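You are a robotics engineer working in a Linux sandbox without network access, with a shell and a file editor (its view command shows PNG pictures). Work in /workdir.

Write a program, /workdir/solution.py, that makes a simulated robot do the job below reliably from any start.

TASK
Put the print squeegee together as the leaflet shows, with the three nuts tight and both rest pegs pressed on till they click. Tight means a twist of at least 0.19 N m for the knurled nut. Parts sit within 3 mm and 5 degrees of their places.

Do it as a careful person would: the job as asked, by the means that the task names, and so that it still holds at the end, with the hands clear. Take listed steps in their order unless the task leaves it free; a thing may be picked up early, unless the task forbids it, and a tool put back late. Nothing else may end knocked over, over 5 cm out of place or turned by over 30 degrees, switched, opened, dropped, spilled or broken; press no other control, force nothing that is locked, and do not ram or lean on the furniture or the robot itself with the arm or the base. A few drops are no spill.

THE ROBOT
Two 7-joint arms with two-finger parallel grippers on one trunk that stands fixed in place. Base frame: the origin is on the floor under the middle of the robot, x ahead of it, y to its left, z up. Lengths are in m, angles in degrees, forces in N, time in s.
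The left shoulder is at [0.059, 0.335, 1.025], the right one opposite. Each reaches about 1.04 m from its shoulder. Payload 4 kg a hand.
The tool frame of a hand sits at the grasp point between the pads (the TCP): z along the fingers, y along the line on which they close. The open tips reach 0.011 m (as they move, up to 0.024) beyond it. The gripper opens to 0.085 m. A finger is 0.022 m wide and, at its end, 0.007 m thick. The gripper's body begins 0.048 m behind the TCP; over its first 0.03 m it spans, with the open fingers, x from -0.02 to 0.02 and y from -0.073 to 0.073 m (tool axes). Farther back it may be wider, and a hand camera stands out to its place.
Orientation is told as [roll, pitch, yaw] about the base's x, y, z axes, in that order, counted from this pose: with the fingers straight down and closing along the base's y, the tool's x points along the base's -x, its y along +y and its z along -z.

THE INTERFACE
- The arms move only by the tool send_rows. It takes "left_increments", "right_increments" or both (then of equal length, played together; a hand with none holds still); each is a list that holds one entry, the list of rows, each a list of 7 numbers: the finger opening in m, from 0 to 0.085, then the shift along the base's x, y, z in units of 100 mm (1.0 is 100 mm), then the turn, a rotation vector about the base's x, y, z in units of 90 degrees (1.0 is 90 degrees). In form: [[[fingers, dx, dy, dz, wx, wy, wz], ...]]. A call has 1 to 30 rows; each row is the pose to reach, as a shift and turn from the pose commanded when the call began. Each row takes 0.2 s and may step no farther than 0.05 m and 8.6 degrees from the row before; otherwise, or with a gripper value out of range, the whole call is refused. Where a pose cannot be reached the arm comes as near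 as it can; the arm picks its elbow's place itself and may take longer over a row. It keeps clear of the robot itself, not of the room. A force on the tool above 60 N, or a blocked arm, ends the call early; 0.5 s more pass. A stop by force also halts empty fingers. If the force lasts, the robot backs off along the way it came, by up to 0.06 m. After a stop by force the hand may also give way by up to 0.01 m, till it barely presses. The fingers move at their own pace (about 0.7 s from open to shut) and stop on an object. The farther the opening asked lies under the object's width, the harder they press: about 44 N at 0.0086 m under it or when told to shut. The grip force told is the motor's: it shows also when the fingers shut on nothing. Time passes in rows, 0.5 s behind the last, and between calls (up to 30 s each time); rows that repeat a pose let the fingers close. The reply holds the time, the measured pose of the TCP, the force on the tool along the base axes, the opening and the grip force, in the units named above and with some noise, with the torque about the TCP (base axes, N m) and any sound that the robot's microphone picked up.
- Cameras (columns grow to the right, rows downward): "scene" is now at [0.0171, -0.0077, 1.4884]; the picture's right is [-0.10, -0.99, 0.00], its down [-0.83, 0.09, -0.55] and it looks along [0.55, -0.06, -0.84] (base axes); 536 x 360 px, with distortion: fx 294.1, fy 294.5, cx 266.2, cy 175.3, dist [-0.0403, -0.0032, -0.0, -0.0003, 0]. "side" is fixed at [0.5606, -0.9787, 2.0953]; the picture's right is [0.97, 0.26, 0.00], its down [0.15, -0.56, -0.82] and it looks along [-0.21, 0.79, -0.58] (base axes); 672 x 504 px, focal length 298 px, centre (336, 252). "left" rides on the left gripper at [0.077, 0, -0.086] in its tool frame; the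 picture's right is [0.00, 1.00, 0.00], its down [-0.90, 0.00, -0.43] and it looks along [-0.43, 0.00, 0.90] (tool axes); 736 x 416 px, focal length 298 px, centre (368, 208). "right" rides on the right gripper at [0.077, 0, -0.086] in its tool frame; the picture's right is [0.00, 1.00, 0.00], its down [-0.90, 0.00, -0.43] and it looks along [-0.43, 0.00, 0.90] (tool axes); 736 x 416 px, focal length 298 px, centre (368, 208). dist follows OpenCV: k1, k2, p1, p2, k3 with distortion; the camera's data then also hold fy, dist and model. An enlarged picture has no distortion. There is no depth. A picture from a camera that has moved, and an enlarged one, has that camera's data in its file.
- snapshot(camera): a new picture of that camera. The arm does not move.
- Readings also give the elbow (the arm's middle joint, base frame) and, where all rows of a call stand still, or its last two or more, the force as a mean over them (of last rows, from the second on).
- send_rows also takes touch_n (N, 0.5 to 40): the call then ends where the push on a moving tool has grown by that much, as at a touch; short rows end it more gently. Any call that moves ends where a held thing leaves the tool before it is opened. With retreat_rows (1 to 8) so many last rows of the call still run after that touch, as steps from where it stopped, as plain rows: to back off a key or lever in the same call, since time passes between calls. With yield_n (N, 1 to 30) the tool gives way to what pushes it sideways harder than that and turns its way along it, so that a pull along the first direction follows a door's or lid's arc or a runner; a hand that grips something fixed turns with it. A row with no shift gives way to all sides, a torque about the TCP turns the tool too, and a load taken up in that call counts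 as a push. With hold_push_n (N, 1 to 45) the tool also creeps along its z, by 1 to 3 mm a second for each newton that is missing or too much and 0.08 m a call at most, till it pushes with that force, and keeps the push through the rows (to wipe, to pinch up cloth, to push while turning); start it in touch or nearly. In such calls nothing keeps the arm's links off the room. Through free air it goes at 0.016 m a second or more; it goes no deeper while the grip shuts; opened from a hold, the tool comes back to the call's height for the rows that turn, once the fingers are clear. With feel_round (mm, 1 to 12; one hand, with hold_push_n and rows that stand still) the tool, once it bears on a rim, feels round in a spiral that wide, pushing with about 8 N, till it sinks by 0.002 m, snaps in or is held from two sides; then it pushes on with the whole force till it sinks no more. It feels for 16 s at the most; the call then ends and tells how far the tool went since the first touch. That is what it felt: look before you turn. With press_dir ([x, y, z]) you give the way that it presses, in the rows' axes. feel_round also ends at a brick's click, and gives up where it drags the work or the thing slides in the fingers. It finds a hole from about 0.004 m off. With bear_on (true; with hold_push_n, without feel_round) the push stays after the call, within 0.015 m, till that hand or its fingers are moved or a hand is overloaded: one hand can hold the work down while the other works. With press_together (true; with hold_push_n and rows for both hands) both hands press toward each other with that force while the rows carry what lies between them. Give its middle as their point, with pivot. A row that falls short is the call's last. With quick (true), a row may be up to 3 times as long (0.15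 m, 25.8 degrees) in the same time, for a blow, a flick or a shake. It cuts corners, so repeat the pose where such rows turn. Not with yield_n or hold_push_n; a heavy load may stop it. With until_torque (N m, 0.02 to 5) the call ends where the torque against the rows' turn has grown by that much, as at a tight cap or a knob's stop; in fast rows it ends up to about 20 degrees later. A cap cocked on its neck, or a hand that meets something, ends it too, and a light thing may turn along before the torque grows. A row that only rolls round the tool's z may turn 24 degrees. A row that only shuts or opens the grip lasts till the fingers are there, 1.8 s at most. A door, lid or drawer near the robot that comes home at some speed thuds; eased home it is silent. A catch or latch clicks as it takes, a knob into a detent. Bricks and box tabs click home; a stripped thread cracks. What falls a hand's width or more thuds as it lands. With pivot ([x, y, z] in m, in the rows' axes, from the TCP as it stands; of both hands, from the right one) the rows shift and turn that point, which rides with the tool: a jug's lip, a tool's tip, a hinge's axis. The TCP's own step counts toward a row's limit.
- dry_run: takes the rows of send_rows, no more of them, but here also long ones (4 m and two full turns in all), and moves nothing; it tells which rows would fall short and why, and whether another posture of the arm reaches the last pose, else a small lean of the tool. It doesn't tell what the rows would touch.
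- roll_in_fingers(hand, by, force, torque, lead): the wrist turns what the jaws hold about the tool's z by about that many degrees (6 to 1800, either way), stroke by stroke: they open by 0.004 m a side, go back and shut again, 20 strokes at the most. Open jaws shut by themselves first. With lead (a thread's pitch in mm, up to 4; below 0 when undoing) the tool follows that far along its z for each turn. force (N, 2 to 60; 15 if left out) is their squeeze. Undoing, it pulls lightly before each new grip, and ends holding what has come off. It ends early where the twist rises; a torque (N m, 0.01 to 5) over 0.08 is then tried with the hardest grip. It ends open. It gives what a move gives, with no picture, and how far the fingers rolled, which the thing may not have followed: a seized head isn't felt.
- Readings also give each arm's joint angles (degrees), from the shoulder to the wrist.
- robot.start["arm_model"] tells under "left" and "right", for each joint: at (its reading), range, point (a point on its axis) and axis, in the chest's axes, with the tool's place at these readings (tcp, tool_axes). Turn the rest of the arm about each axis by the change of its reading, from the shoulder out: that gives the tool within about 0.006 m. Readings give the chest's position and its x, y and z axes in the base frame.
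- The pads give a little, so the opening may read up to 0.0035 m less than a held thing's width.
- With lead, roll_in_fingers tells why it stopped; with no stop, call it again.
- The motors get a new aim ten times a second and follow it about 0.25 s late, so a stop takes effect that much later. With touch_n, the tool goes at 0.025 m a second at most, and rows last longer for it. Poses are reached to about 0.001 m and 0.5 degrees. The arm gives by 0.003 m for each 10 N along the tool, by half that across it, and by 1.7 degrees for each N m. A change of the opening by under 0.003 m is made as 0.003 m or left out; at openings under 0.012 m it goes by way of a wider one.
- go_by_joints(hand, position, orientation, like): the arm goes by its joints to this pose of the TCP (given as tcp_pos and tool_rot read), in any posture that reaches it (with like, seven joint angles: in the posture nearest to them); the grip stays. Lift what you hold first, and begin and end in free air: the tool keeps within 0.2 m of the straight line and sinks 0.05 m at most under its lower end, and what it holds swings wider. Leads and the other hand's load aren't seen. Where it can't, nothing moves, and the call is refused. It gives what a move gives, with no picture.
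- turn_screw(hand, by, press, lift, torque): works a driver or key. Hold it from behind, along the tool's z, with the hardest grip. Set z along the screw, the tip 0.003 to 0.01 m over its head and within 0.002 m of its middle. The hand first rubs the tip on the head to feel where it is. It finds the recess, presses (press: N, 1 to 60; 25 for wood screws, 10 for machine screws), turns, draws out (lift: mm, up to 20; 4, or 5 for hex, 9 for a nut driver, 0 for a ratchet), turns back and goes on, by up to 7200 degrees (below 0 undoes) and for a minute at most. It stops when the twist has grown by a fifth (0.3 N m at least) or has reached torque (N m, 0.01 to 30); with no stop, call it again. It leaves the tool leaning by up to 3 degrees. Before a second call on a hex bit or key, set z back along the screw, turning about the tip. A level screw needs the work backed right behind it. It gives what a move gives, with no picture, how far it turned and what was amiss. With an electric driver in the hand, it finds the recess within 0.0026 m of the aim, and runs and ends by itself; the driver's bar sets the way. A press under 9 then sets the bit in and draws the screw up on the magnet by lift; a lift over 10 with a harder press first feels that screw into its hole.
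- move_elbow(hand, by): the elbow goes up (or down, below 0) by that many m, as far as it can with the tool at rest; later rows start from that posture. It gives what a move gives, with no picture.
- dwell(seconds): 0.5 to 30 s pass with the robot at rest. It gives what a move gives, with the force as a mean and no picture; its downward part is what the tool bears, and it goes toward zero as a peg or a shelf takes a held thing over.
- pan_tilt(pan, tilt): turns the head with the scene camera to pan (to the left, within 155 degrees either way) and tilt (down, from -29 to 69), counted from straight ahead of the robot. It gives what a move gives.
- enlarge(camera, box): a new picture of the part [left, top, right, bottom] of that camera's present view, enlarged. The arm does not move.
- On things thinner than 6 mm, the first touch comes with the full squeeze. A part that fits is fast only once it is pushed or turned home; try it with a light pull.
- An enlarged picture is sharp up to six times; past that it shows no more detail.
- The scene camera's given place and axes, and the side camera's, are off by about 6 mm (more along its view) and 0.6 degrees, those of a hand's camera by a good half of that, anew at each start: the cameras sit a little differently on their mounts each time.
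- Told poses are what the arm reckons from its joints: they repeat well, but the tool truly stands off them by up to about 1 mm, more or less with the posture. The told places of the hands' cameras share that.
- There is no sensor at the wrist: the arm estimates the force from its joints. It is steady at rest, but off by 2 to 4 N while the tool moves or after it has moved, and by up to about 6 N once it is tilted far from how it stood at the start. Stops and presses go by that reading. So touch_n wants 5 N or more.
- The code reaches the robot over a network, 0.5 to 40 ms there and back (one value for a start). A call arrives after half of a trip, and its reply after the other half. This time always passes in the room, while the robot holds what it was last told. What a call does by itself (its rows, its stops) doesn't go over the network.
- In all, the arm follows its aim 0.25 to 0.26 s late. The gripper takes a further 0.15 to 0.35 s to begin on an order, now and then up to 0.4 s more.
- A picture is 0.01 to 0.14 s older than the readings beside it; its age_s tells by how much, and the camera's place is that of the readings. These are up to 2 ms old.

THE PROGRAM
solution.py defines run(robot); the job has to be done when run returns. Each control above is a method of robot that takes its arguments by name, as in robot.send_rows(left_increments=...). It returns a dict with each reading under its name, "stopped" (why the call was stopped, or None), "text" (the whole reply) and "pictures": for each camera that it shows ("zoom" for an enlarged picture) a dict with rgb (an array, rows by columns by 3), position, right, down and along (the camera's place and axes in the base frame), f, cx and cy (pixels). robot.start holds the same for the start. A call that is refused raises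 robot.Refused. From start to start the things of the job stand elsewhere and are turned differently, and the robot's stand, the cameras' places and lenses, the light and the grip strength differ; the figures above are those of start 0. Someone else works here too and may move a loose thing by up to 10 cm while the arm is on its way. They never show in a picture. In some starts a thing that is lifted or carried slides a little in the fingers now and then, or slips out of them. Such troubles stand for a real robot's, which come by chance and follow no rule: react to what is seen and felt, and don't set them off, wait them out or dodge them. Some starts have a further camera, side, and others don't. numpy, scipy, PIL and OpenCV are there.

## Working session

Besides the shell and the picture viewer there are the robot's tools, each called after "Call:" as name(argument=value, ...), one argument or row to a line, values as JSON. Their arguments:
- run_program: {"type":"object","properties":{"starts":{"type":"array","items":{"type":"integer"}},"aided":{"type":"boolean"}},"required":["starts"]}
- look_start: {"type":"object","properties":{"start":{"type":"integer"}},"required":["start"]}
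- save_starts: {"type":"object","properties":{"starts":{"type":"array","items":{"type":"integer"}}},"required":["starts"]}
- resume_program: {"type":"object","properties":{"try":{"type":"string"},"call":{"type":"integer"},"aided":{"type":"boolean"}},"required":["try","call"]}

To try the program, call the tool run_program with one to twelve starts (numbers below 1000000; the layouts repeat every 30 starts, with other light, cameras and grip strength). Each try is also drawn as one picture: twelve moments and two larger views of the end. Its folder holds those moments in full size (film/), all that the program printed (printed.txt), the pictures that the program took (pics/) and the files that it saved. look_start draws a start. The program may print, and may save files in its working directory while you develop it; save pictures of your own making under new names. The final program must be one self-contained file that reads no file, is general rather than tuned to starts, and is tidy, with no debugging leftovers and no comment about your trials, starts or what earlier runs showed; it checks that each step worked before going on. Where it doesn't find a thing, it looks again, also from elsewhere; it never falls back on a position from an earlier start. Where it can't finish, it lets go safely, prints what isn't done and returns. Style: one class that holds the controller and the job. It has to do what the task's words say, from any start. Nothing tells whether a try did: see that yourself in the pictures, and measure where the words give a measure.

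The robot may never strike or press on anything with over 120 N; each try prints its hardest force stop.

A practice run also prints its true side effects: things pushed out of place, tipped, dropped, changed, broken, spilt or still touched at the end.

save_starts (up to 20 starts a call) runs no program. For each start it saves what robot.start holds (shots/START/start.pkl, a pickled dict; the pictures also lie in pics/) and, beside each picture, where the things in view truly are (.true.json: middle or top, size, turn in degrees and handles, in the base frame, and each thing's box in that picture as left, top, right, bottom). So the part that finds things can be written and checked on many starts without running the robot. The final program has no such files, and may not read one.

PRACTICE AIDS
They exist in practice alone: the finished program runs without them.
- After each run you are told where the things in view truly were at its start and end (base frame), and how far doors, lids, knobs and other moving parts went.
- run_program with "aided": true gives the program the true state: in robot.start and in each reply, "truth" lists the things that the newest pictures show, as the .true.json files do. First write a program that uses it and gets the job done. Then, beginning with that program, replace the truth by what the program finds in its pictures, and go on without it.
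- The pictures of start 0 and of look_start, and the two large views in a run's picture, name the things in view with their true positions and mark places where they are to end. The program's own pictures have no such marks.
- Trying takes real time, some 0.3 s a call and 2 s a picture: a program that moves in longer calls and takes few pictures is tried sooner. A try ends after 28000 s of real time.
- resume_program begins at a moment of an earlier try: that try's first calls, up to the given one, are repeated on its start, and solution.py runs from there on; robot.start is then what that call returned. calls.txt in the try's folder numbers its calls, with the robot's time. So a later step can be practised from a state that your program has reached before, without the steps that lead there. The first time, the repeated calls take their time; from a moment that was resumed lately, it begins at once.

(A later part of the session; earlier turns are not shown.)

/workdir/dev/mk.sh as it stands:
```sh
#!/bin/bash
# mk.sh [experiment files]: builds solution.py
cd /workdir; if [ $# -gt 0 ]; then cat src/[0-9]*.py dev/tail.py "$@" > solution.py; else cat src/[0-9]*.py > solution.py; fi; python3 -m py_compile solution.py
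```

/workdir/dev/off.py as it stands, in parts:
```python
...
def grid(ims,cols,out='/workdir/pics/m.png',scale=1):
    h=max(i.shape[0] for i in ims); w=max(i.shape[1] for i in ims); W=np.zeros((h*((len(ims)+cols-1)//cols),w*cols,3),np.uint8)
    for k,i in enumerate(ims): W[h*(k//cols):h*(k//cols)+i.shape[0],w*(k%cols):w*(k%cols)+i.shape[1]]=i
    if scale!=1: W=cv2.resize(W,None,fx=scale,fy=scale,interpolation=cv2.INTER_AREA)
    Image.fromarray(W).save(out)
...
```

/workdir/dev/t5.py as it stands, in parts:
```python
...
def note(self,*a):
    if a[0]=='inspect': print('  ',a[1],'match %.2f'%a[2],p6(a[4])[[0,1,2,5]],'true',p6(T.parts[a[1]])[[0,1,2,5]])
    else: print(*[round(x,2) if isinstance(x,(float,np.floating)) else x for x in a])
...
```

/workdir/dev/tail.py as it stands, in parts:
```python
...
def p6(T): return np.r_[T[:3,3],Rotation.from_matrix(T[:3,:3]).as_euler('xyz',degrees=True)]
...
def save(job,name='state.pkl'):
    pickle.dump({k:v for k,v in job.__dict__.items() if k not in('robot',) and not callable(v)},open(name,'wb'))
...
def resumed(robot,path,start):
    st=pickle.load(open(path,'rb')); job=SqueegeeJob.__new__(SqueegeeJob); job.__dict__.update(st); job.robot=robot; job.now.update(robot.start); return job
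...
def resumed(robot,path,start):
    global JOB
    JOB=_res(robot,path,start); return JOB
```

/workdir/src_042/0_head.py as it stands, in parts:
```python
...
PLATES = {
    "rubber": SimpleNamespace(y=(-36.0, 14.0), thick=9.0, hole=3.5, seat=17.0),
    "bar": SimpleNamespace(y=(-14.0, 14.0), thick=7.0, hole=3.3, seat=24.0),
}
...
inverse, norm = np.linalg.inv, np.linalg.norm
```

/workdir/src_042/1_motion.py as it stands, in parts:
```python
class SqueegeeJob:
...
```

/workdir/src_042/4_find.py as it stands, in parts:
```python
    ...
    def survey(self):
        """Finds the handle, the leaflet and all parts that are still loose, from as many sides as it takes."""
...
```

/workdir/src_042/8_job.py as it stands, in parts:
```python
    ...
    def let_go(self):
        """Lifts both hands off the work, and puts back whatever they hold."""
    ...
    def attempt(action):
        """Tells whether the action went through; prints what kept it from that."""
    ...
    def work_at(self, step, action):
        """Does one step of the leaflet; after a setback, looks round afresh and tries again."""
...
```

```bash
cd /workdir && cat dev/tail.py; ls runs/042_start24 | head; sed -n 100,140p runs/042_start24/calls.txt | cut -c1-170; ls runs/042_start24/pics | wc -l
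```

```text
# ---------------- development only
import pickle, time, traceback
np.set_printoptions(precision=2, suppress=True, linewidth=200)
OUT=open('out.txt','w')
def P(*a): print(*a,file=OUT); OUT.flush()
def p6(T): return np.r_[T[:3,3],Rotation.from_matrix(T[:3,:3]).as_euler('xyz',degrees=True)]
def seed(job, truth):
    k={'nut':0,'peg':0}; job.table=740.0
    for t in truth:
        g=frame(np.array(t['centre'])*1000,t['yaw']); n=t['name']
        if n=='squeegee handle': job.parts['handle']=g@frame((0,-21,-17))
        if n=='squeegee rubber': job.parts['rubber']=g@frame((0,11,4.5)); job.parts['rest of rubber']=g@frame((0,11,-16.5))
        if n=='clamp bar': job.parts['bar']=g@frame((0,0,3.5)); job.parts['rest of bar']=g@frame((0,0,-15.5))
        if n=='knurled nut': job.parts['nut %d'%k['nut']]=g@frame((0,0,-7)); k['nut']+=1
        if n=='rest peg': job.parts['peg %d'%k['peg']]=g@frame(tilt=90)@frame((0,0,-12)); k['peg']+=1
        if n=='leaflet': job.parts['leaflet']=g@frame((0,-96.5,-133))@nudge([0,0,0,-20,0,0])
    job.bare=np.full((218,233),70.,np.float32); job.clutter=np.zeros((218,233),np.uint8); xs,ys=np.meshgrid(np.arange(180,1050,4),np.arange(-480,450,4),indexing='ij'); job.bare=np.clip((xs-320-abs(ys))*0.707,0,70)
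def aided_start(robot):
    job=SqueegeeJob(robot)
    for h in HANDS: job.park(h)
    job.ask('pan_tilt',pan=-3,tilt=50); seed(job, job.ask('snapshot',camera='scene')['truth'])
    return job
def save(job,name='state.pkl'):
    pickle.dump({k:v for k,v in job.__dict__.items() if k not in('robot',) and not callable(v)},open(name,'wb'))
SHOTS=[]
def _note(self,*a):
    o=[]
    if a[0]=='STEP': save(self,'step%d.pkl'%len(self.done))
    if a[0] in('inspect','hold'):
        tag,name,match,view,found,pose=a
        im=view.rgb.copy(); im[view.hidden>0]=im[view.hidden>0]*0.75+(30,0,30); im=np.clip(im,0,255).astype(np.uint8)
        s=self.outline_of(name)(place(inverse(found),view.camera[:3,3]))
        for p in self.project(view,place(found,s[:,:3])): cv2.circle(im,tuple(int(v) for v in np.clip(p,-9999,9999)*16),14,(255,0,255),-1,cv2.LINE_AA,4)
        f='v%02d_%s_%s.jpg'%(len(SHOTS),tag,name.replace(' ','')); SHOTS.append(f); cv2.imwrite(f,im[...,::-1],[1,92])
        pickle.dump((name,dict(view.__dict__,rgb=view.rgb.astype(np.float16)),found,pose,list(self.fitted)),open(f[:-3]+'pkl','wb'))
        P('%6.1f'%self.now['t'],f,'match %.2f'%match,'change',p6(inverse(pose)@found),'at',p6(found)); return
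    P('%6.1f'%self.now['t'],*[np.round(np.hstack(x),2) if isinstance(x,tuple) else round(x,2) if isinstance(x,float) else x for x in a])
SqueegeeJob.note=_note
def resumed(robot,path,start):
    st=pickle.load(open(path,'rb')); job=SqueegeeJob.__new__(SqueegeeJob); job.__dict__.update(st); job.robot=robot; job.now.update(robot.start); return job
def R(r,h='right'):
    return 't %.1f stopped=%s pos %s F %s T %s w %.1f | %s'%(r['t'],r['stopped'],np.array(r[h+'_tcp_pos'])*1000,r[h+'_ft_force'],r[h+'_torque'],1000*r[h+'_gripper_width'],' / '.join(l for l in r['text'].split('\n') if not l.startswith(('left','right','t:','chest','head','stopped'))))

EXTRA=()
def TR(job,h): return '' if 'truth' not in job.now else [(t['name'][:10],t['centre'],t['yaw']) for t in job.ask('snapshot',camera=h).get('truth',[]) if t['name'] in('knurled nut','squeegee handle','rest peg') and t['centre'][2]>0.755]
def carry_on(robot,path,n=9):
    job=resumed(robot,path,0); job.__dict__.setdefault('unreached',[]); job.let_go(); job.survey()
    for step in [s for s in [*PLATES, *((kind, x) for kind in POSTS for x, _ in POSTS[kind])] if s not in job.done][:n]:
        job.note("STEP", step if step in PLATES else list(step))
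        if not job.work_at(step, partial(job.fit_part, step)): break
    job.let_go(); print(job.done)
import warnings; warnings.filterwarnings('ignore',message='Gimbal')
JL=open('joints.txt','w'); _ask=SqueegeeJob.ask
def ask(self,control,**a):
    r=_ask(self,control,**a)
    for h in HANDS:
        if h+'_increments' in a or a.get('hand')==h:
            T=self.pose(h); print('%.1f'%r['t'],h[0],*np.round(r[h+'_joint angles']).astype(int),'|',*p6(T@FINGERS_DOWN).round().astype(int),'|',*np.round(self.arm_shape(h,T)).astype(int),'|',*np.round(1000*np.array(r[h+'_elbow'])-self.arm_joints(h,T)[1]).astype(int),'|',len(a.get(h+'_increments',[[]])[0]),(r.get('stopped') or '')[:40],'SHORT' if 'short' in r['text'] else '',file=JL); JL.flush()
    return r
SqueegeeJob.ask=ask
_init=SqueegeeJob.__init__
def __init(self,robot):
    global JOB
    JOB=self; _init(self,robot)
SqueegeeJob.__init__=__init
def NOTE(*a): JOB.note(*a)
_res=resumed
def resumed(robot,path,start):
    global JOB
    JOB=_res(robot,path,start); return JOB
calls.txt
film
film.png
pics
printed.txt
solution.py
100 156.9 s send_rows
101 158.2 s send_rows
102 161.4 s send_rows
103 162.4 s dwell
104 162.4 s enlarge
105 167.5 s send_rows
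106 168.5 s dwell
107 168.5 s enlarge
108 170.3 s send_rows
109 171.2 s send_rows
110 173.4 s send_rows
111 175.2 s send_rows
112 176.5 s send_rows
113 177.5 s dwell
114 177.5 s enlarge
115 179.9 s send_rows
116 180.9 s dwell
117 180.9 s enlarge
118 183.7 s send_rows
119 185.0 s send_rows
120 188.9 s send_rows
121 189.9 s dwell
122 189.9 s enlarge
123 195.9 s dwell
124 195.9 s enlarge
125 200.2 s dwell
126 200.2 s enlarge
127 204.2 s send_rows
128 205.2 s dwell
129 205.2 s enlarge
130 211.9 s send_rows
131 215.8 s send_rows
132 216.8 s send_rows
133 220.3 s send_rows
134 221.6 s send_rows
135 224.2 s send_rows
136 225.7 s send_rows
137 229.8 s send_rows
138 230.8 s dwell
139 230.8 s enlarge
140 236.9 s dwell
168
```

```bash
cd /workdir && cat src/3_plan.py; cat dev/off.py | head -60
```

```text
    # ---------------------------------------------------------------- room for the hands

    def finger_boxes(self, opening):
        """Corners of the fingers' links and of the palm, in the tool frame."""
        tip, inner = self.tip_reach(opening), opening / 2
        boxes = [corners((-20, 20), (-40, 40), (-100, -48))]
        for side in (-1, 1):
            boxes.append(corners((-11.5, 11.5), (side * inner, side * (inner + 7.5)), (tip - 40, tip)))
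            knuckle = corners((-14, 14), (side * inner, side * (inner + 31)), (tip - 56, tip - 39))
            link = corners((-20, 20), (side * 12, side * 68), (-63 - opening / 3, 0))
            link[1::2] = knuckle[::2]
            boxes += [knuckle, link]
        return boxes

    @staticmethod
    def skin(box, spacing):
        """Points over the faces of a body with eight corners."""
        counts = [int(norm(box[step] - box[0]) / spacing) + 2 for step in (4, 2, 1)]
        shares = corners(*(np.linspace(0, 1, count) for count in counts))
        shares = shares[((shares == 0) | (shares == 1)).any(1)]
        return np.prod(1 - np.abs(shares[:, None] - corners((0, 1), (0, 1), (0, 1))), axis=2) @ box

    @lru_cache(maxsize=64)
    def hand_points(self, opening):
        """Points over the whole hand, with its camera and the wrist, in the tool frame."""
        boxes = self.finger_boxes(opening) + [
            corners((64, 100), (-14, 14), (-118, -83)),
            corners((35, 80), (-48, 48), (-172, -134)),
            corners((-56, -35), (-20, 20), (-123, -84)),
        ]
        wrist = [self.ring((0, 0, z), 39 if z > -160 else 48, 14)[:, :3] for z in range(-100, -360, -28)]
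        return np.vstack([self.skin(box, 6 if box[:, 2].max() > 0 else 16) for box in boxes] + wrist)

    @staticmethod
    def plate_box(name):
        return corners((-HALF_LENGTH, HALF_LENGTH), PLATES[name].y, (-PLATES[name].thick, 0))

    def handle_boxes(self):
        """The handle with all that has been fitted to it, in the handle's frame."""
        ends = (-HALF_LENGTH, HALF_LENGTH)
        boxes = [corners(ends, FLANGE_Y, (0, FLANGE_TOP)), corners(ends, TUBE_Y, (0, TUBE_TOP))]
        boxes += [self.plate_box(name) + (0, 0, PLATES[name].seat) for name in PLATES if name in self.fitted]
        for kind, x, y, top in [("nut", x, 0, STUD_TOP) for x in STUDS] + [("peg", x, PIN_Y, PIN_TOP) for x in PINS]:
            radius = 3
            if (kind, x) in self.fitted:
                radius, top = SHAPES[kind][1][0], SEATS[kind] + SHAPES[kind][-1][1]
            boxes.append(corners((x - radius, x + radius), (y - radius, y + radius), (0, top)))
        return boxes

    def part_boxes(self, name):
        kind = kind_of(name)
        if kind == "handle":
            return self.handle_boxes()
        if kind in PLATES:
            return [self.plate_box(kind)]
        if kind in SHAPES:
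            radius, height = SHAPES[kind][1][0], SHAPES[kind][-1][1]
            return [corners((-radius, radius), (-radius, radius), (0, height))]
        return [corners(*box) for box in FIXTURES[name]]

    def extent(self, name, margin):
        """Corners of a box round a part, in its own frame."""
        return grown(np.vstack(self.part_boxes(name)), margin)

    @staticmethod
    def as_obstacles(pose, boxes):
        """Each box of a thing at this pose, as the way into the box's frame and its half sizes."""
        return [(inverse(pose @ frame(box.mean(0))), np.ptp(box, axis=0) / 2) for box in boxes]

    def obstacles(self, without=()):
        carried = [held.name for held in self.held.values() if held]
        return [obstacle for name, pose in self.parts.items() if name not in without and name not in carried
                for obstacle in self.as_obstacles(pose, self.part_boxes(name))]

    @staticmethod
    def clearance(points, obstacles):
        """The least distance from the points to the obstacles; below zero inside one."""
        least = 100.0
        for into, half in obstacles:
            beyond = np.abs(place(into, points)) - half
            inside = beyond.max(1).min()
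            if inside < least:
                least = min(least, inside if inside < 0 else norm(np.maximum(beyond, 0), axis=1).min())
        return least

    def loaded_hand(self, hand):
        """Points over the hand as it is now and over what it holds, in the tool frame."""
        points = [self.hand_points(max(self.opening(hand), self.jaws[hand]))]
        if self.held[hand]:
            points += [place(self.held[hand].pose, self.skin(box, 12)) for box in self.part_boxes(self.held[hand].name)]
        return np.vstack(points)

    def route(self, hand, goal):
        """Poses that take the hand to the goal over the things on the table, by the lowest way that is clear."""
        start, points, obstacles = self.pose(hand), self.loaded_hand(hand), self.obstacles()
        pace = 25.0 if self.held[hand] else 40.0
        lowest = [place(pose, points)[:, 2].min() - self.table for pose in (start, goal)]
        back = np.r_[self.shoulder[hand][:2] - (start[:2, 3] + goal[:2, 3]) / 2, 0]
        routes = []
        for height, retreat in ((0, 0), (45, 0), (60, 0), (100, 0), (60, 70), (120, 70), (140, 150), (250, 200)):
            high = [raised(pose, max(0, height - low)) for pose, low in zip((start, goal), lowest)]
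            over = self.line(*high, pace, self.roll_needed(hand, goal))
            for share, pose in zip(np.linspace(0, 1, len(over) + 1)[1:], over):
                pose[:3, 3] += back / norm(back) * retreat * np.sin(np.pi * share)
            room = min(self.clearance(place(pose, points), obstacles) for pose in high + over)
            ends = min(self.clearance(place(pose, points), obstacles) for pose in (start, goal))
            floor = min(place(pose, points)[:, 2].min() for pose in high + over) - self.table
            strain = max(max(self.arm_shape(hand, pose)[0] for pose in over) - 725, 0)
            routes.append((min(room, floor, 14, ends + 10) - strain / 3 - len(routes) / 10, high, over))
            if min(room, floor) >= 14 and not strain:
                break
        _, high, over = max(routes, key=lambda route: route[0])
        poses = [start]
        for pose in [high[0]] + over + [goal]:
            if norm(pose - poses[-1]) > 1e-6:
                poses += self.line(poses[-1], pose, pace * 1.2, turn_pace=8.2)
        return poses[1:] or [goal]

    def travel(self, hand, goal):
        if not any(self.follow(hand, self.route(hand, goal)) for _ in range(2)):
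            self.give_up_on(hand, goal, f"the {hand} arm does not get to its aim")

    def park(self, hand):
        """Takes the hand back beside the trunk, out of the other's way and of the head camera's sight."""
        home = stance((410, 500 * SIDE[hand], self.shoulder[hand][2] - 55), 70 * SIDE[hand])
        if self.is_at(hand, home, 4):
            return
        if self.table is None or not self.follow(hand, self.route(hand, home)):
            self.lift(hand, max(0, home[2, 3] - self.pose(hand)[2, 3]), 30)
            self.move(hand, home, 40)
        twisted = np.abs(np.subtract(self.now[hand + "_joint angles"], PARKED_JOINTS)).max() > 75
        if twisted or not self.is_at(hand, home, 4):
            self.note("UNFLIP", self.now[hand + "_joint angles"], p6(self.pose(hand) @ FINGERS_DOWN))
            self.attempt(partial(self.ask, "go_by_joints", hand=hand, position=(home[:3, 3] / 1000).tolist(),
                                 orientation=[0, 0, heading(home)], like=PARKED_JOINTS))

    def use(self, hand):
        """Gets the other hand out of the way, and this one, if empty, into its usual posture."""
        for other in HANDS:
            if other != hand or (self.is_flipped(hand) and not self.held[hand]):
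                self.park(other)

    def viewpoint(self, hand, near, points, heights):
        """A clear pose, turned like the given one and close above it, from which the camera sees most of the points."""
        body, obstacles = self.loaded_hand(hand), self.obstacles()
        blinds = self.finger_boxes(self.jaws[hand] if not self.held[hand] else self.opening(hand))
        if self.held[hand]:
            blinds += [place(self.held[hand].pose, box) for box in self.part_boxes(self.held[hand].name)]
        view = self.expected_view(hand, np.eye(4))
        self.hide(view, np.eye(4), blinds)
        options = []
        for x, y, z in corners((0, -25, -50, -80, 30), (0, -35, 35, -65, 65), heights):
            pose = frame(place(frame(yaw=heading(near)), (x, y, z))) @ near
            seen = self.in_sight(view, self.project(view, place(inverse(pose), points))).mean()
            options.append((100 * seen - norm((x, y, z)) / 10 - max(self.strain(hand, pose), 0), pose))
        options.sort(key=lambda option: -option[0])
        for _, pose in options:
            if self.clearance(place(pose, body), obstacles) > 10:
                return pose
        return raised(near, max(heights))

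"""offline helpers"""
import sys, glob, pickle, json, numpy as np, cv2
from PIL import Image
from types import SimpleNamespace
np.set_printoptions(precision=2, suppress=True, linewidth=180)
src=''.join(open(f).read() for f in sorted(glob.glob('/workdir/src/[0-9]*.py')))
exec(compile(src,'solution','exec'))
def newjob(start=0):
    return SqueegeeJob(SimpleNamespace(start=pickle.load(open(f'/workdir/shots/{start}/start.pkl','rb'))))
def overlay(job,view,outline,pose,im=None,k=1):
    if im is None:
        im=view.rgb.copy(); im[view.hidden>0]=im[view.hidden>0]*0.6+(40,0,40); im=cv2.resize(np.clip(im,0,255).astype(np.uint8),None,fx=k,fy=k,interpolation=cv2.INTER_CUBIC)
    s=outline(place(inverse(pose),view.camera[:3,3]))
    for p in job.project(view,place(pose,s[:,:3])):
        cv2.circle(im,tuple(int(v) for v in np.clip((p+.5)*k-.5,-9999,9999)*16),12,(255,0,255),-1,cv2.LINE_AA,4)
    return im
def grid(ims,cols,out='/workdir/pics/m.png',scale=1):
    h=max(i.shape[0] for i in ims); w=max(i.shape[1] for i in ims); W=np.zeros((h*((len(ims)+cols-1)//cols),w*cols,3),np.uint8)
    for k,i in enumerate(ims): W[h*(k//cols):h*(k//cols)+i.shape[0],w*(k%cols):w*(k%cols)+i.shape[1]]=i
    if scale!=1: W=cv2.resize(W,None,fx=scale,fy=scale,interpolation=cv2.INTER_AREA)
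    Image.fromarray(W).save(out)
def p6(T): return np.r_[T[:3,3],Rotation.from_matrix(T[:3,:3]).as_euler('xyz',degrees=True)]
_t=open('/workdir/dev/tail.py').read(); exec(_t[_t.index('def seed'):_t.index('def aided_start')])
def truth_of(s):
    th={}
    for c in ('scene','side','left','right'):
        try: L=json.load(open(f'/workdir/shots/{s}/pics/000_{c}.true.json'))['things']
        except FileNotFoundError: continue
        for t in L: th[(t['name'],tuple(t['centre']))]=t
    return list(th.values())
def seeded(s):
    j=newjob(s); seed(j,truth_of(s)); return j
def loadv(f):
    name,v,found,pose,fitted=pickle.load(open(f,'rb')); v=SimpleNamespace(**v); v.rgb=v.rgb.astype(np.float32); return name,v,found,pose,fitted
def state(path):
    job=SqueegeeJob.__new__(SqueegeeJob); job.__dict__.update(pickle.load(open(path,'rb'))); return job
SqueegeeJob.note=lambda self,*a: None
def mapimg(j,extra=()):
    k=3; im=np.zeros(j.bare.shape+(3,),np.uint8); im[...]=np.clip(j.bare*4+(j.bare>0)*50,0,255)[...,None]; im[j.clutter>0]=(120,0,0)
    im=cv2.resize(im,None,fx=k,fy=k,interpolation=cv2.INTER_NEAREST)
    px=lambda p:((np.asarray(p)[:,:2]-np.array(WORK_AREA)[:,0])/MAP_CELL*k)[:,::-1].astype(np.int32)
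    for n,p in j.parts.items():
        for b in j.part_boxes(n): cv2.polylines(im,[cv2.convexHull(px(place(p,b)))],True,(0,200,0) if 'rest' not in n else (255,160,0),1)
    for p in extra: cv2.polylines(im,[cv2.convexHull(px(place(p,FOOTPRINT)))],True,(255,0,255),1)
    for h in HANDS: cv2.polylines(im,[px(j.ring(j.shoulder[h],698,200))],True,(0,120,255),1)
    return im[::-1,::-1].copy()
```

```bash
cd /workdir && ls runs/042_start24/pics | grep -v json | sed -n 20,50p | tr '\n' ' '; ls runs/042_start24/film; python3 - <<'E'
import json,glob
for f in sorted(glob.glob('/workdir/runs/042_start24/pics/129_*.json')): print(f, open(f).read()[:600])
E
```

```text
061_zoom.png 065_zoom.png 069_zoom.png 072_zoom.png 076_zoom.png 080_zoom.png 085_zoom.png 087_zoom.png 089_zoom.png 092_zoom.png 094_zoom.png 096_zoom.png 100_zoom.png 108_zoom.png 111_zoom.png 115_zoom.png 126_zoom.png 130_zoom.png 138_zoom.png 141_zoom.png 147_zoom.png 149_zoom.png 152_zoom.png 155_zoom.png 167_zoom.png 170_zoom.png 172_zoom.png 175_zoom.png 188_zoom.png 190_zoom.png 193_zoom.png 00_0s.png
01_24s.png
02_50s.png
03_87s.png
04_115s.png
05_150s.png
06_189s.png
07_237s.png
08_299s.png
09_421s.png
10_520s.png
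11_646s.png
```

```bash
cd /workdir && grep -n "def drop_test" -A32 dev/e1*.py dev/chaos.py | cut -c1-220 | head -60; cat src/4_find.py | grep -n "def " 
```

```text
dev/chaos.py:28:def drop_test(job,name,poses):
dev/chaos.py-29-    """takes the plate, drops it at these (x,y,z,yaw) in the handle's frame, recovers till it's in the hand again"""
dev/chaos.py-30-    lay=SqueegeeJob.lay_plate; todo=list(poses)
dev/chaos.py-31-    def lay2(self,n,hand,grip,seat):
dev/chaos.py-32-        if not todo or n!=name: return lay(self,n,hand,grip,seat)
dev/chaos.py-33-        self.use(hand); self.jaws[hand]=85; self.inspect(hand,n,self.parts[n]@grip); self.pick(hand,n,self.parts[n]@grip,14); self.measure_hold(hand)
dev/chaos.py-34-        x,y,z,yaw=todo.pop(0); self.travel(hand,self.parts['handle']@frame((x,y,z),yaw+heading(seat))@inverse(self.held[hand].pose))
dev/chaos.py-35-        self.note('DROP',n,[x,y,z,yaw]); self.set_jaws(hand,85); self.held[hand]=None; self.lift(hand,30); raise RuntimeError('chaos')
dev/chaos.py-36-    SqueegeeJob.lay_plate=lay2
dev/chaos.py-37-    for k in range(3):
dev/chaos.py-38-        if job.work_at(name,partial(job.fit_part,name)): break
dev/chaos.py-39-        if not todo: break
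dev/chaos.py-40-    SqueegeeJob.lay_plate=lay
3:    def plan_view(self, view, height, cell):
9:    def covered(self, view, names, margin):
16:    def plate_patches(self, view, name, height):
25:    def find_table(self, view):
34:    def plate_guesses(self, name, view, patch, levels, rolls):
46:    def find_plate(self, name, view):
68:    def find_leaflet(self, view):
90:    def tube_guesses(self, view):
117:    def find_handle(self, view):
134:    def map_table(self, view):
152:    def on_map(chart, points):
157:    def round_patches(self, view, kind, height):
168:    def round_guesses(self, view, kind):
184:    def overviews(self):
200:    def find_rounds(self, kind, guesses, view):
212:    def survey(self):
234:    def calibration_poses(self, hand, target):
249:    def calibrate(self, hand):
264:        def errors(unknowns):
281:    def prepare(self):
```

```bash
cd /workdir && python3 - <<'E'
exec(open('dev/off.py').read())
ims=[np.array(Image.open(f'runs/042_start24/pics/{n}_zoom.png').convert('RGB')) for n in ('138','141','147','152')]
print([i.shape for i in ims])
ims=[cv2.resize(i,(700,int(700*i.shape[0]/i.shape[1])),interpolation=cv2.INTER_AREA) for i in ims]
grid(ims,2)
E
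sed -n 200,297p src/4_find.py
```

```text
[(416, 736, 3), (416, 736, 3), (357, 536, 3), (357, 536, 3)]
    def find_rounds(self, kind, guesses, view):
        """Places the loose nuts or pegs by the best guesses from this and earlier views. Tells if all are sure."""
        wanted = sum((kind, x) not in self.fitted for x, _ in POSTS[kind])
        self.parts = {name: pose for name, pose in self.parts.items() if kind_of(name) != kind}
        guesses += self.round_guesses(view, kind)
        chosen = []
        for doubt, middle in sorted(guesses, key=lambda guess: guess[0]):
            if doubt < 2.5 and len(chosen) < wanted and all(norm(middle - other) > 19 for _, other in chosen):
                chosen.append((doubt, middle))
                self.parts[f"{kind} {len(chosen)}"] = self.on_table(kind, frame(tilt=90 * (kind == "peg")), middle)
        return sum(doubt < 1.2 for doubt, _ in chosen) == wanted

    def survey(self):
        """Finds the handle, the leaflet and all parts that are still loose, from as many sides as it takes."""
        plates = [name for name in PLATES if name not in self.fitted]
        missing = {"leaflet": self.find_leaflet, **{name: partial(self.find_plate, name) for name in plates},
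                   "handle": self.find_handle}
        guesses = {kind: [] for kind in SHAPES}
        for view in self.overviews():
            if self.table is None and not self.find_table(view):
                continue
            missing = {name: find for name, find in missing.items() if not find(view)}
            if "handle" not in self.parts:
                continue
            sure = [self.find_rounds(kind, guesses[kind], view) for kind in SHAPES]
            if self.bare is None:
                self.map_table(view)
            if all(sure) and not missing:
                break
        self.note("survey", list(missing), {n: p[:3, 3].round().tolist() for n, p in self.parts.items()})
        self.require("handle" in self.parts, "the handle is nowhere to be seen")
        for name in plates:
            self.require(name not in missing, f"the {name} is nowhere to be seen")

    def calibration_poses(self, hand, target):
        """Poses of the hand that show the target from directions as different as can be."""
        body, obstacles = self.hand_points(WIDE_OPEN), self.obstacles()
        poses = []
        for yaw, tilt in itertools.product(range(-180, 180, 20), (-20, 0, 15, 30)):
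            pose = stance((0, 0, 0), yaw, tilt)
            pose[:3, 3] = target - place(pose @ self.mount[hand], (0, 0, 240))
            if self.strain(hand, pose) < 0 and self.clearance(place(pose, body), obstacles) > 30:
                poses.append(pose)
        chosen = poses[:1]
        while len(chosen) < min(8, len(poses)):
            novelty = [min(norm(difference(pose, other)[1] * (2, 2, 1)) for other in chosen) for pose in poses]
            chosen.append(poses[np.argmax(novelty)])
        return sorted(chosen, key=lambda pose: SIDE[hand] * self.arm_shape(hand, pose)[2])

    def calibrate(self, hand):
        """Finds how the hand's camera truly sits, from views of the rubber. Tells whether they agree."""
        outline, rubber, sightings = self.plate_outline("rubber"), self.parts["rubber"], []
        for pose in self.calibration_poses(hand, place(rubber, (0, -11, 0))):
            self.travel(hand, pose)
            view = self.look(hand, place(rubber, corners((-140, 140), (-50, 30), (0,))))
            guesses = [self.search(view, outline, raised(rubber, height), 32, 4, 2) for height in range(-30, 31, 10)]
            seen, match = max((self.fit([view], outline, guess, (8, 8, 10, 2, 2, 3), (4, 3, 2, 1, 0.7))
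                               for guess in guesses), key=lambda fit: fit[1])
            if match > 0.8:
                sightings.append((view, seen))
        if len(sightings) < 5:
            return False
        marks = np.array([(-90, 0, 0), (0, 0, 0), (90, 0, 0), (-60, -36, 0), (60, -36, 0)])

        def errors(unknowns):
            points = place(frame(unknowns[6:9], unknowns[9]), marks)
            gaps = [unknowns[:6] / (20, 20, 20, 2, 2, 2)]
            for view, seen in sightings:
                true = SimpleNamespace(camera=view.told @ nudge(unknowns[:6]), f=view.f, centre=view.centre)
                scale = norm(seen[:3, 3] - view.camera[:3, 3]) / view.f
                gaps.append(scale * (self.project(true, points) - self.project(view, place(seen, marks))).ravel())
            return np.concatenate(gaps)

        best = least_squares(errors, np.r_[np.zeros(6), rubber[:3, 3], heading(rubber)])
        self.note("calibrated", len(sightings), float(np.sqrt(np.mean(best.fun ** 2))), best.x)
        if np.sqrt(np.mean(best.fun ** 2)) > 0.5:
            return False
        self.mount_error[hand] = nudge(best.x[:6])
        self.parts["rubber"] = frame(best.x[6:9], best.x[9])
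        return True

    def prepare(self):
        """Looks round, and sets the three cameras right by the rubber."""
        self.survey()
        for hand in HANDS:
            if hand not in self.calibrated:
                self.use(hand)
                self.require(self.calibrate(hand), f"the {hand} camera's views of the rubber do not agree")
                self.calibrated.add(hand)
        rubber = self.parts["rubber"]
        self.table = rubber[2, 3] - REST_TOP - PLATES["rubber"].thick
        view = next(self.overviews())
        if self.find_plate("rubber", view) and norm(self.parts["rubber"][:3, 3] - rubber[:3, 3]) < 35:
            error = frame(rubber[:3, 3] - self.parts["rubber"][:3, 3])
            self.mount_error["scene"] = inverse(view.told) @ error @ view.camera
        self.bare = None
        self.survey()
```

View /workdir/pics/m.png

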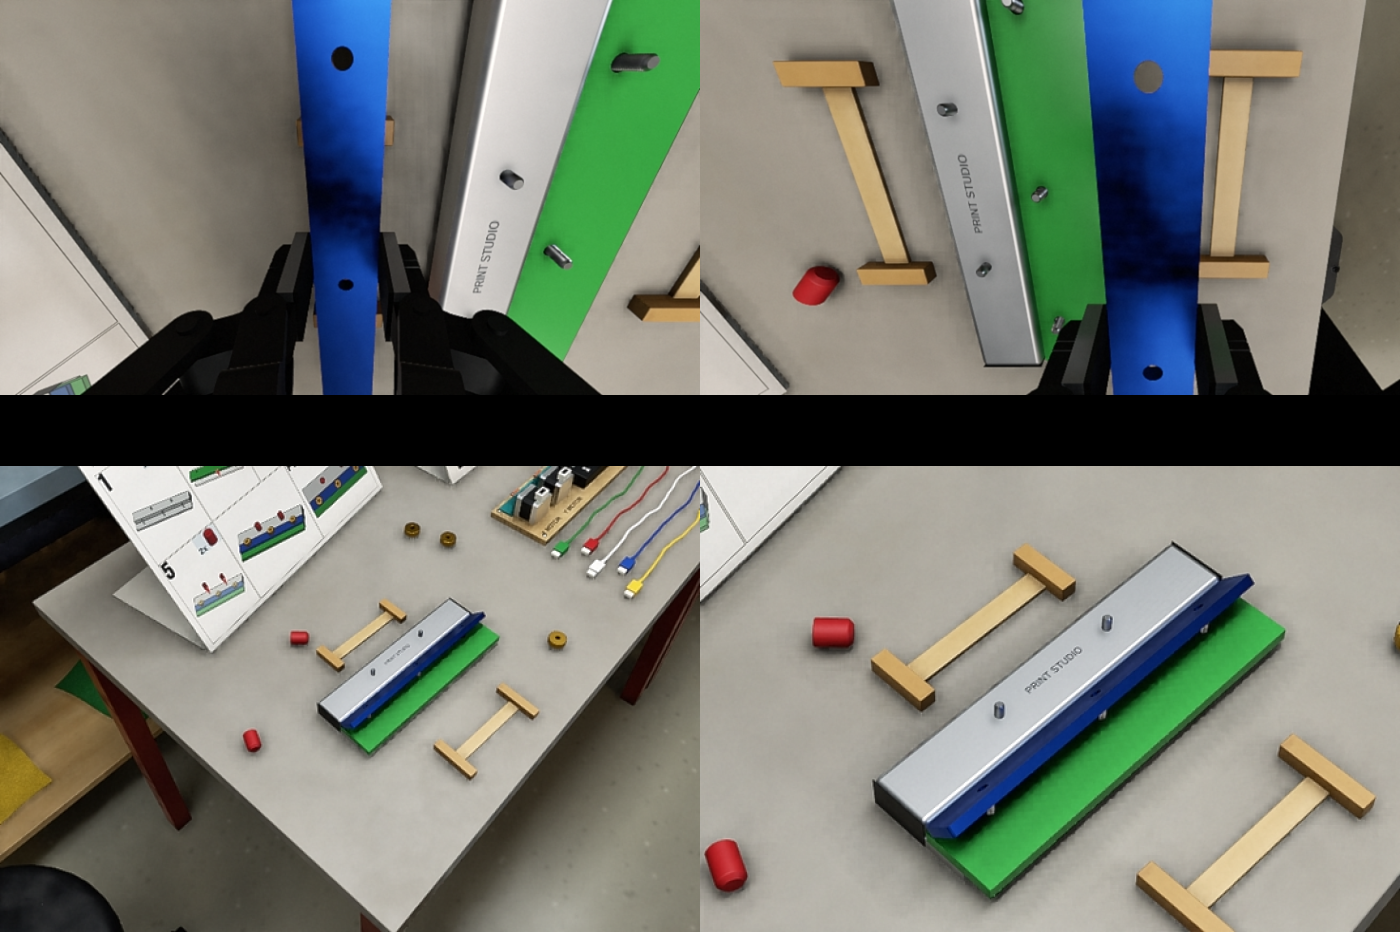

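```bash
cd /workdir && cat > dev/e15.py <<'E'

class Halt(BaseException): pass
def run(robot):
    def stop(self,name):
        save(self,'wedged.pkl'); self.note('HALT',p6(inverse(self.parts['handle'])@self.parts[name])); raise Halt()
    SqueegeeJob.drag_clear=stop
    job=SqueegeeJob(robot)
    try:
        job.attempt(job.prepare)
        for step in PLATES: job.note('STEP',step); job.work_at(step,partial(job.fit_part,step))
    except Halt: pass
    print(job.done)
E
dev/mk.sh dev/e15.py; sed -n 30,66p src/4_find.py; grep -n "def fit\b" -A42 src/2_vision.py; grep -n "def search" -A28 src/2_vision.py
```

```text
            self.table = top - REST_TOP - PLATES["rubber"].thick
            return True
        return False

    def plate_guesses(self, name, view, patch, levels, rolls):
        """Poses of a plate that would show as this patch, with each of its ends lying at one of these levels."""
        plate = PLATES[name]
        ends = self.project(view, place(frame(patch.middle, patch.yaw), corners((-0.5, 0.5), [0], [0]) * patch.length))
        pairs = [[self.on_level(view, end, self.table + level + plate.thick) for end, level in zip(ends, pair)]
                 for pair in itertools.product(levels, repeat=2)]
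        pairs.sort(key=lambda pair: abs(norm(pair[1] - pair[0]) - 254))
        for (first, last), turn, roll in itertools.product(pairs[:5], (0, 180), rolls):
            along = last - first
            pose = frame((first + last) / 2, bearing(along), -bearing((norm(along[:2]), along[2])))
            yield pose @ nudge((0, 0, 0, roll, 0, 0)) @ frame(yaw=turn) @ frame((0, -np.mean(plate.y), 0))

    def find_plate(self, name, view):
        """Looks for a plate that lies level, as on its rest, and failing that for one that lies anyhow."""
        outline, top = self.plate_outline(name), self.table + REST_TOP + PLATES[name].thick
        for patch in self.plate_patches(view, name, top):
            near = self.look(view.source, place(frame(patch.middle, patch.yaw), corners((-150, 150), (-50, 50), [0])))
            fits = [self.fit([near], outline, self.search(near, outline, guess, 8, 2), FREEDOM["level"])
                    for guess in self.plate_guesses(name, view, patch, [REST_TOP], [0])]
            found, match = max(fits, key=lambda fit: fit[1])
            if match < 0.85 and self.calibrated:
                fits += [self.fit([near], outline, self.search(near, outline, guess, 8, 1.5, 1.5), FREEDOM["dropped"])
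                         for guess in self.plate_guesses(name, view, patch, (0, 12, 24, 36), range(-75, 76, 25))]
                mask = self.colour_mask(near.rgb, name)
                found, match = max(fits, key=lambda fit: fit[1] + 0.05 * (lean(fit[0]) < 1)
                                   + 2 * self.coverage(near, mask, name, fit[0]))
            self.note("inspect", name, match, near, found, found)
            if match > 0.45:
                self.parts[name] = found
                if name not in self.handled and lean(found) < 1 and abs(found[2, 3] - top) < 6:
                    self.parts["rest of " + name] = raised(found, self.table - found[2, 3])
                return True
        return False
185:    def fit(self, views, outline, pose, freedom, reaches=(2.5, 1.5, 1.0, 0.7, 0.7)):
186-        """Lays the outline on the pictures' edges. Freedom: how far the pose may be off along and about its axes.
187-
188-        Returns the pose and the share of the outline that lies on an edge.
189-        """
190-        total = np.zeros(6)
191-        prior = np.diag(1 / np.maximum(freedom, 1e-3) ** 2)
192-        for reach in reaches:
193-            found = [self.find_edges(view, outline, pose @ nudge(total), reach) for view in views]
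194-            points, normals, gaps, weights, slack = (np.concatenate(column) for column in zip(*found))
195-            if len(points) < 20:
196-                return pose, 0.0
197-            slopes = np.c_[normals, np.radians(np.cross(points, normals))]
198-            change = np.zeros(6)
199-            for _ in range(5):
200-                trust = weights / (1 + ((gaps - slopes @ change) / np.maximum(reach / 3, slack / 2)) ** 2) ** 2
201-                weighted = slopes.T * trust / 0.6 ** 2
202-                change = np.linalg.solve(weighted @ slopes + prior, weighted @ gaps - prior @ total)
203-            total += change
204-        return pose @ nudge(total), float(np.mean(weights * (np.abs(gaps - slopes @ change) < slack + 0.25)))
205-
206-    def search(self, view, outline, pose, span, turn, step=1.0):
207-        """The level shift and turn of the pose, within these limits, that best lays the outline on edges."""
208-        samples = outline(place(inverse(pose), view.camera[:3, 3]))
209-        samples = samples[::len(samples) // 250 + 1]
210-        points, tangents = place(pose, samples[:, :3]), samples[:, 3:] @ pose[:3, :3].T
211-        along = self.project(view, points + 0.1 * tangents) - self.project(view, points)
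212-        down, right = (along / norm(along, axis=1, keepdims=True) * (-1, 1)).T
213-        blur = max(0.5, 0.5 * step * view.f / place(inverse(view.camera), pose[:3, 3])[2])
214-        image = cv2.GaussianBlur(view.rgb, (0, 0), blur)
215-        dx, dy = (cv2.Sobel(image, cv2.CV_32F, *order) * max(blur, 1) / 8 for order in ((1, 0), (0, 1)))
216-        tensor = np.dstack([(dx * dx).sum(2), (dx * dy).sum(2), (dy * dy).sum(2)]) * (view.hidden == 0)[..., None]
217-        tensor[[0, -1]] = tensor[:, [0, -1]] = 0
218-        across = np.stack([right ** 2, 2 * right * down, down ** 2], 1)
219-        lengthwise = np.stack([down ** 2, -2 * right * down, right ** 2], 1)
220-        grid = np.arange(-span, span + step / 2, step)
221-        shifts = corners(grid, grid, [0])
222-        size = np.max(norm(points - points.mean(0), axis=1))
223-        best = (-np.inf, pose)
224-        for yaw in np.linspace(-turn, turn, 2 * int(np.radians(turn) * size / step) + 1):
225-            spin = frame(pose[:3, 3], yaw) @ frame(-pose[:3, 3])
226-            values = self.sample(tensor, self.project(view, place(spin, points) + shifts[:, None]))
227-            strength = [np.sqrt(np.abs((values * weights).sum(2))) for weights in (across, lengthwise)]
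206:    def search(self, view, outline, pose, span, turn, step=1.0):
207-        """The level shift and turn of the pose, within these limits, that best lays the outline on edges."""
208-        samples = outline(place(inverse(pose), view.camera[:3, 3]))
209-        samples = samples[::len(samples) // 250 + 1]
210-        points, tangents = place(pose, samples[:, :3]), samples[:, 3:] @ pose[:3, :3].T
211-        along = self.project(view, points + 0.1 * tangents) - self.project(view, points)
212-        down, right = (along / norm(along, axis=1, keepdims=True) * (-1, 1)).T
213-        blur = max(0.5, 0.5 * step * view.f / place(inverse(view.camera), pose[:3, 3])[2])
214-        image = cv2.GaussianBlur(view.rgb, (0, 0), blur)
215-        dx, dy = (cv2.Sobel(image, cv2.CV_32F, *order) * max(blur, 1) / 8 for order in ((1, 0), (0, 1)))
216-        tensor = np.dstack([(dx * dx).sum(2), (dx * dy).sum(2), (dy * dy).sum(2)]) * (view.hidden == 0)[..., None]
217-        tensor[[0, -1]] = tensor[:, [0, -1]] = 0
218-        across = np.stack([right ** 2, 2 * right * down, down ** 2], 1)
219-        lengthwise = np.stack([down ** 2, -2 * right * down, right ** 2], 1)
220-        grid = np.arange(-span, span + step / 2, step)
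221-        shifts = corners(grid, grid, [0])
222-        size = np.max(norm(points - points.mean(0), axis=1))
223-        best = (-np.inf, pose)
224-        for yaw in np.linspace(-turn, turn, 2 * int(np.radians(turn) * size / step) + 1):
225-            spin = frame(pose[:3, 3], yaw) @ frame(-pose[:3, 3])
226-            values = self.sample(tensor, self.project(view, place(spin, points) + shifts[:, None]))
227-            strength = [np.sqrt(np.abs((values * weights).sum(2))) for weights in (across, lengthwise)]
228-            scores = np.tanh(np.maximum(strength[0] - strength[1], 0) / 15).mean(1)
229-            if scores.max() > best[0]:
230-                best = (scores.max(), frame(shifts[scores.argmax()]) @ spin @ pose)
231-        return best[1]
232-
233-    # ---------------------------------------------------------------- colours
234-
```

Call:
run_program(
  starts=[24],
)

```text
start 24: the program ran to its end; ended at 195 s after 129 calls; force stops 0; side effects: none; picture: runs/043_start24/film.png
truly, at the start (base frame, m): squeegee handle middle [0.56, -0.078, 0.757], turned -49.0 degrees; squeegee rubber middle [0.466, -0.169, 0.756], turned -49.0 degrees; clamp bar middle [0.627, -0.022, 0.755], turned -49.0 degrees; knurled nut middle [0.83, -0.11, 0.747], turned -36.0 degrees; knurled nut middle [0.598, -0.287, 0.747], turned 9.0 degrees; knurled nut middle [0.805, -0.163, 0.747], turned -173.0 degrees; rest peg middle [0.623, 0.064, 0.749], turned -94.0 degrees; rest peg middle [0.465, 0.12, 0.749], turned -161.0 degrees; batten rest middle [0.627, -0.022, 0.746], turned -49.0 degrees; batten rest middle [0.466, -0.169, 0.746], turned -49.0 degrees; motor plug middle [0.689, -0.423, 0.746], turned 45.0 degrees; motor plug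 middle [0.733, -0.379, 0.746], turned 45.0 degrees; motor plug middle [0.737, -0.426, 0.746], turned 45.0 degrees; leaflet middle [0.833, 0.133, 0.873], turned -37.0 degrees; motor plug middle [0.777, -0.335, 0.746], turned 45.0 degrees; motor plug middle [0.78, -0.383, 0.746], turned 45.0 degrees
truly, at the end (base frame, m): squeegee handle middle [0.56, -0.078, 0.757], turned -49.0 degrees; squeegee rubber middle [0.536, -0.099, 0.752], turned -49.0 degrees; clamp bar middle [0.545, -0.092, 0.76], turned -49.0 degrees; knurled nut middle [0.598, -0.287, 0.747], turned 9.0 degrees; rest peg middle [0.623, 0.064, 0.749], turned -94.0 degrees; rest peg middle [0.465, 0.12, 0.749], turned -161.0 degrees; batten rest middle [0.626, -0.022, 0.746], turned -49.0 degrees; batten rest middle [0.465, -0.169, 0.746], turned -49.0 degrees; motor plug middle [0.777, -0.335, 0.746], turned 45.0 degrees; motor plug middle [0.733, -0.379, 0.746], turned 45.0 degrees; leaflet middle [0.833, 0.133, 0.873], turned -37.0 degrees; motor plug middle [0.689, -0.423, 0.746], turned 45.0 degrees; motor plug middle [0.78, -0.383, 0.746], turned 45.0 degrees; motor plug middle [0.737, -0.426, 0.746], turned 45.0 degrees
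{'bar', 'rubber'}
```

```bash
cd /workdir && cat > dev/e15.py <<'E'

class Halt(BaseException): pass
def run(robot):
    def stop(self,name):
        save(self,'wedged.pkl'); self.note('HALT',p6(inverse(self.parts['handle'])@self.parts[name])); raise Halt()
    SqueegeeJob.drag_clear=stop
    job=resumed(robot,'/workdir/runs/043_start24/step1.pkl',0); job.handled.add('bar'); job.jaws['left']=0
    try:
        job.let_go(); job.survey(); job.note('REL',p6(inverse(job.parts['handle'])@job.parts['bar']))
        job.work_at('bar',partial(job.fit_part,'bar'))
    except Halt: pass
    print(job.done)
E
dev/mk.sh dev/e15.py; grep -n "def measure\b" -B1 -A2 src/5_handle.py | head -3; sed -n 117,124p runs/042_start24/calls.txt
```

```text
38-
39:    def measure(self, view, name, span):
40-        """Measures the handle or a plate in a close view. Tells whether it was found within the span."""
117 180.9 s enlarge
118 183.7 s send_rows
119 185.0 s send_rows
120 188.9 s send_rows
121 189.9 s dwell
122 189.9 s enlarge
123 195.9 s dwell
124 195.9 s enlarge
```

Call:
resume_program(
  try="042_start24",
  call=120,
)

```text
start 24: the program ran to its end; ended at 205 s after 9 calls; force stops 0; side effects: none; picture: runs/044_start24/film.png
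truly, at the start (base frame, m): squeegee handle middle [0.56, -0.078, 0.757], turned -49.0 degrees; squeegee rubber middle [0.466, -0.169, 0.756], turned -49.0 degrees; clamp bar middle [0.627, -0.022, 0.755], turned -49.0 degrees; knurled nut middle [0.83, -0.11, 0.747], turned -36.0 degrees; knurled nut middle [0.598, -0.287, 0.747], turned 9.0 degrees; knurled nut middle [0.805, -0.163, 0.747], turned -173.0 degrees; rest peg middle [0.623, 0.064, 0.749], turned -94.0 degrees; rest peg middle [0.465, 0.12, 0.749], turned -161.0 degrees; batten rest middle [0.627, -0.022, 0.746], turned -49.0 degrees; batten rest middle [0.466, -0.169, 0.746], turned -49.0 degrees; motor plug middle [0.689, -0.423, 0.746], turned 45.0 degrees; motor plug middle [0.733, -0.379, 0.746], turned 45.0 degrees; motor plug middle [0.737, -0.426, 0.746], turned 45.0 degrees; leaflet middle [0.833, 0.133, 0.873], turned -37.0 degrees; motor plug middle [0.777, -0.335, 0.746], turned 45.0 degrees; motor plug middle [0.78, -0.383, 0.746], turned 45.0 degrees
truly, at the end (base frame, m): squeegee handle middle [0.563, -0.077, 0.757], turned -49.0 degrees; squeegee rubber middle [0.539, -0.098, 0.752], turned -48.0 degrees; clamp bar middle [0.549, -0.089, 0.77], turned -49.0 degrees; knurled nut middle [0.598, -0.287, 0.747], turned 9.0 degrees; rest peg middle [0.623, 0.064, 0.749], turned -94.0 degrees; rest peg middle [0.465, 0.12, 0.749], turned -161.0 degrees; batten rest middle [0.627, -0.022, 0.746], turned -49.0 degrees; batten rest middle [0.466, -0.169, 0.746], turned -49.0 degrees; wired breadboard middle [0.71, 0.619, 0.91], turned -33.0 degrees; motor plug middle [0.777, -0.335, 0.746], turned 45.0 degrees; leaflet middle [0.833, 0.133, 0.873], turned -37.0 degrees; motor plug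 middle [0.733, -0.379, 0.746], turned 45.0 degrees; wire reel middle [0.657, 0.757, 0.914], turned -45.0 degrees; motor plug middle [0.689, -0.423, 0.746], turned 45.0 degrees; motor plug middle [0.78, -0.383, 0.746], turned 45.0 degrees; motor plug middle [0.737, -0.426, 0.746], turned 45.0 degrees
{'rubber'}
```

```bash
cd /workdir && cut -c1-220 runs/044_start24/out.txt; ls runs/044_start24; python3 - <<'E'
exec(open('dev/off.py').read())
fs=sorted(glob.glob('runs/044_start24/v*.jpg')); fs=[f for f in fs if 'bar' in f or 'handle' in f][-3:]
ims=[np.array(Image.open(f)) for f in fs]; ims=[cv2.resize(i,(736,int(736*i.shape[0]/i.shape[1]))) for i in ims]; print(fs)
grid(ims,2)
E
```

```text
 189.9 leaflet 0.6748738
 195.8 v00_inspect_bar.jpg match 0.73 change [ 0. -0.  0. -0.  0.  0.] at [560.1  -87.81 755.53 -24.41  -2.83 -49.44]
 200.1 v01_inspect_handle.jpg match 0.88 change [ 0.  0.  0.  0.  0. -0.] at [546.54 -89.38 740.34   0.     0.04 -48.22]
 200.1    [0.6, 0.88, 0.88, 0.42, 0.42, 0.15]
 200.1    guess nut [491. 247.] 186 34 11 0.48 0.4 4.09
 200.1    guess nut [ 599. -286.] 461 27 21 0.81 0.0 0.06
 200.1    guess nut [ 804. -159.] 451 29 20 0.76 0.0 0.13
 200.1    guess nut [ 829. -106.] 423 27 18 0.85 0.0 0.21
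 200.1    guess peg [463. 122.] 430 31 17 0.82 0.0 0.64
 200.1    guess peg [621.  67.] 442 24 23 0.81 0.0 0.24
 200.1 survey [] {'leaflet': [770.0, 64.0, 741.0], 'rest of rubber': [473.0, -162.0, 741.0], 'bar': [560.0, -88.0, 756.0], 'rest of bar': [625.0, -20.0, 741.0], 'handle': [547.0, -89.0, 740.0], 'nut 1': [599.0, -286.0, 7
 200.1 REL [  7.85  11.16  15.2  -24.41  -2.87  -1.22]
 205.0 v02_inspect_bar.jpg match 0.99 change [ -6.41 -12.95  14.15 -21.16   2.05   2.24] at [550.83 -86.13 773.43 -45.64  -0.04 -48.25]
 205.0 v03_inspect_handle.jpg match 1.00 change [ 0.32 -0.55  0.76  0.    0.01  0.08] at [546.35 -89.99 741.1    0.     0.04 -48.14]
 205.0 HALT [  0.09   5.91  32.33 -45.64  -0.08  -0.11]
calls.txt
film
film.png
joints.txt
out.txt
pics
printed.txt
solution.py
v00_inspect_bar.jpg
v00_inspect_bar.pkl
v01_inspect_handle.jpg
v01_inspect_handle.pkl
v02_inspect_bar.jpg
v02_inspect_bar.pkl
v03_inspect_handle.jpg
v03_inspect_handle.pkl
wedged.pkl
['runs/044_start24/v01_inspect_handle.jpg', 'runs/044_start24/v02_inspect_bar.jpg', 'runs/044_start24/v03_inspect_handle.jpg']
```

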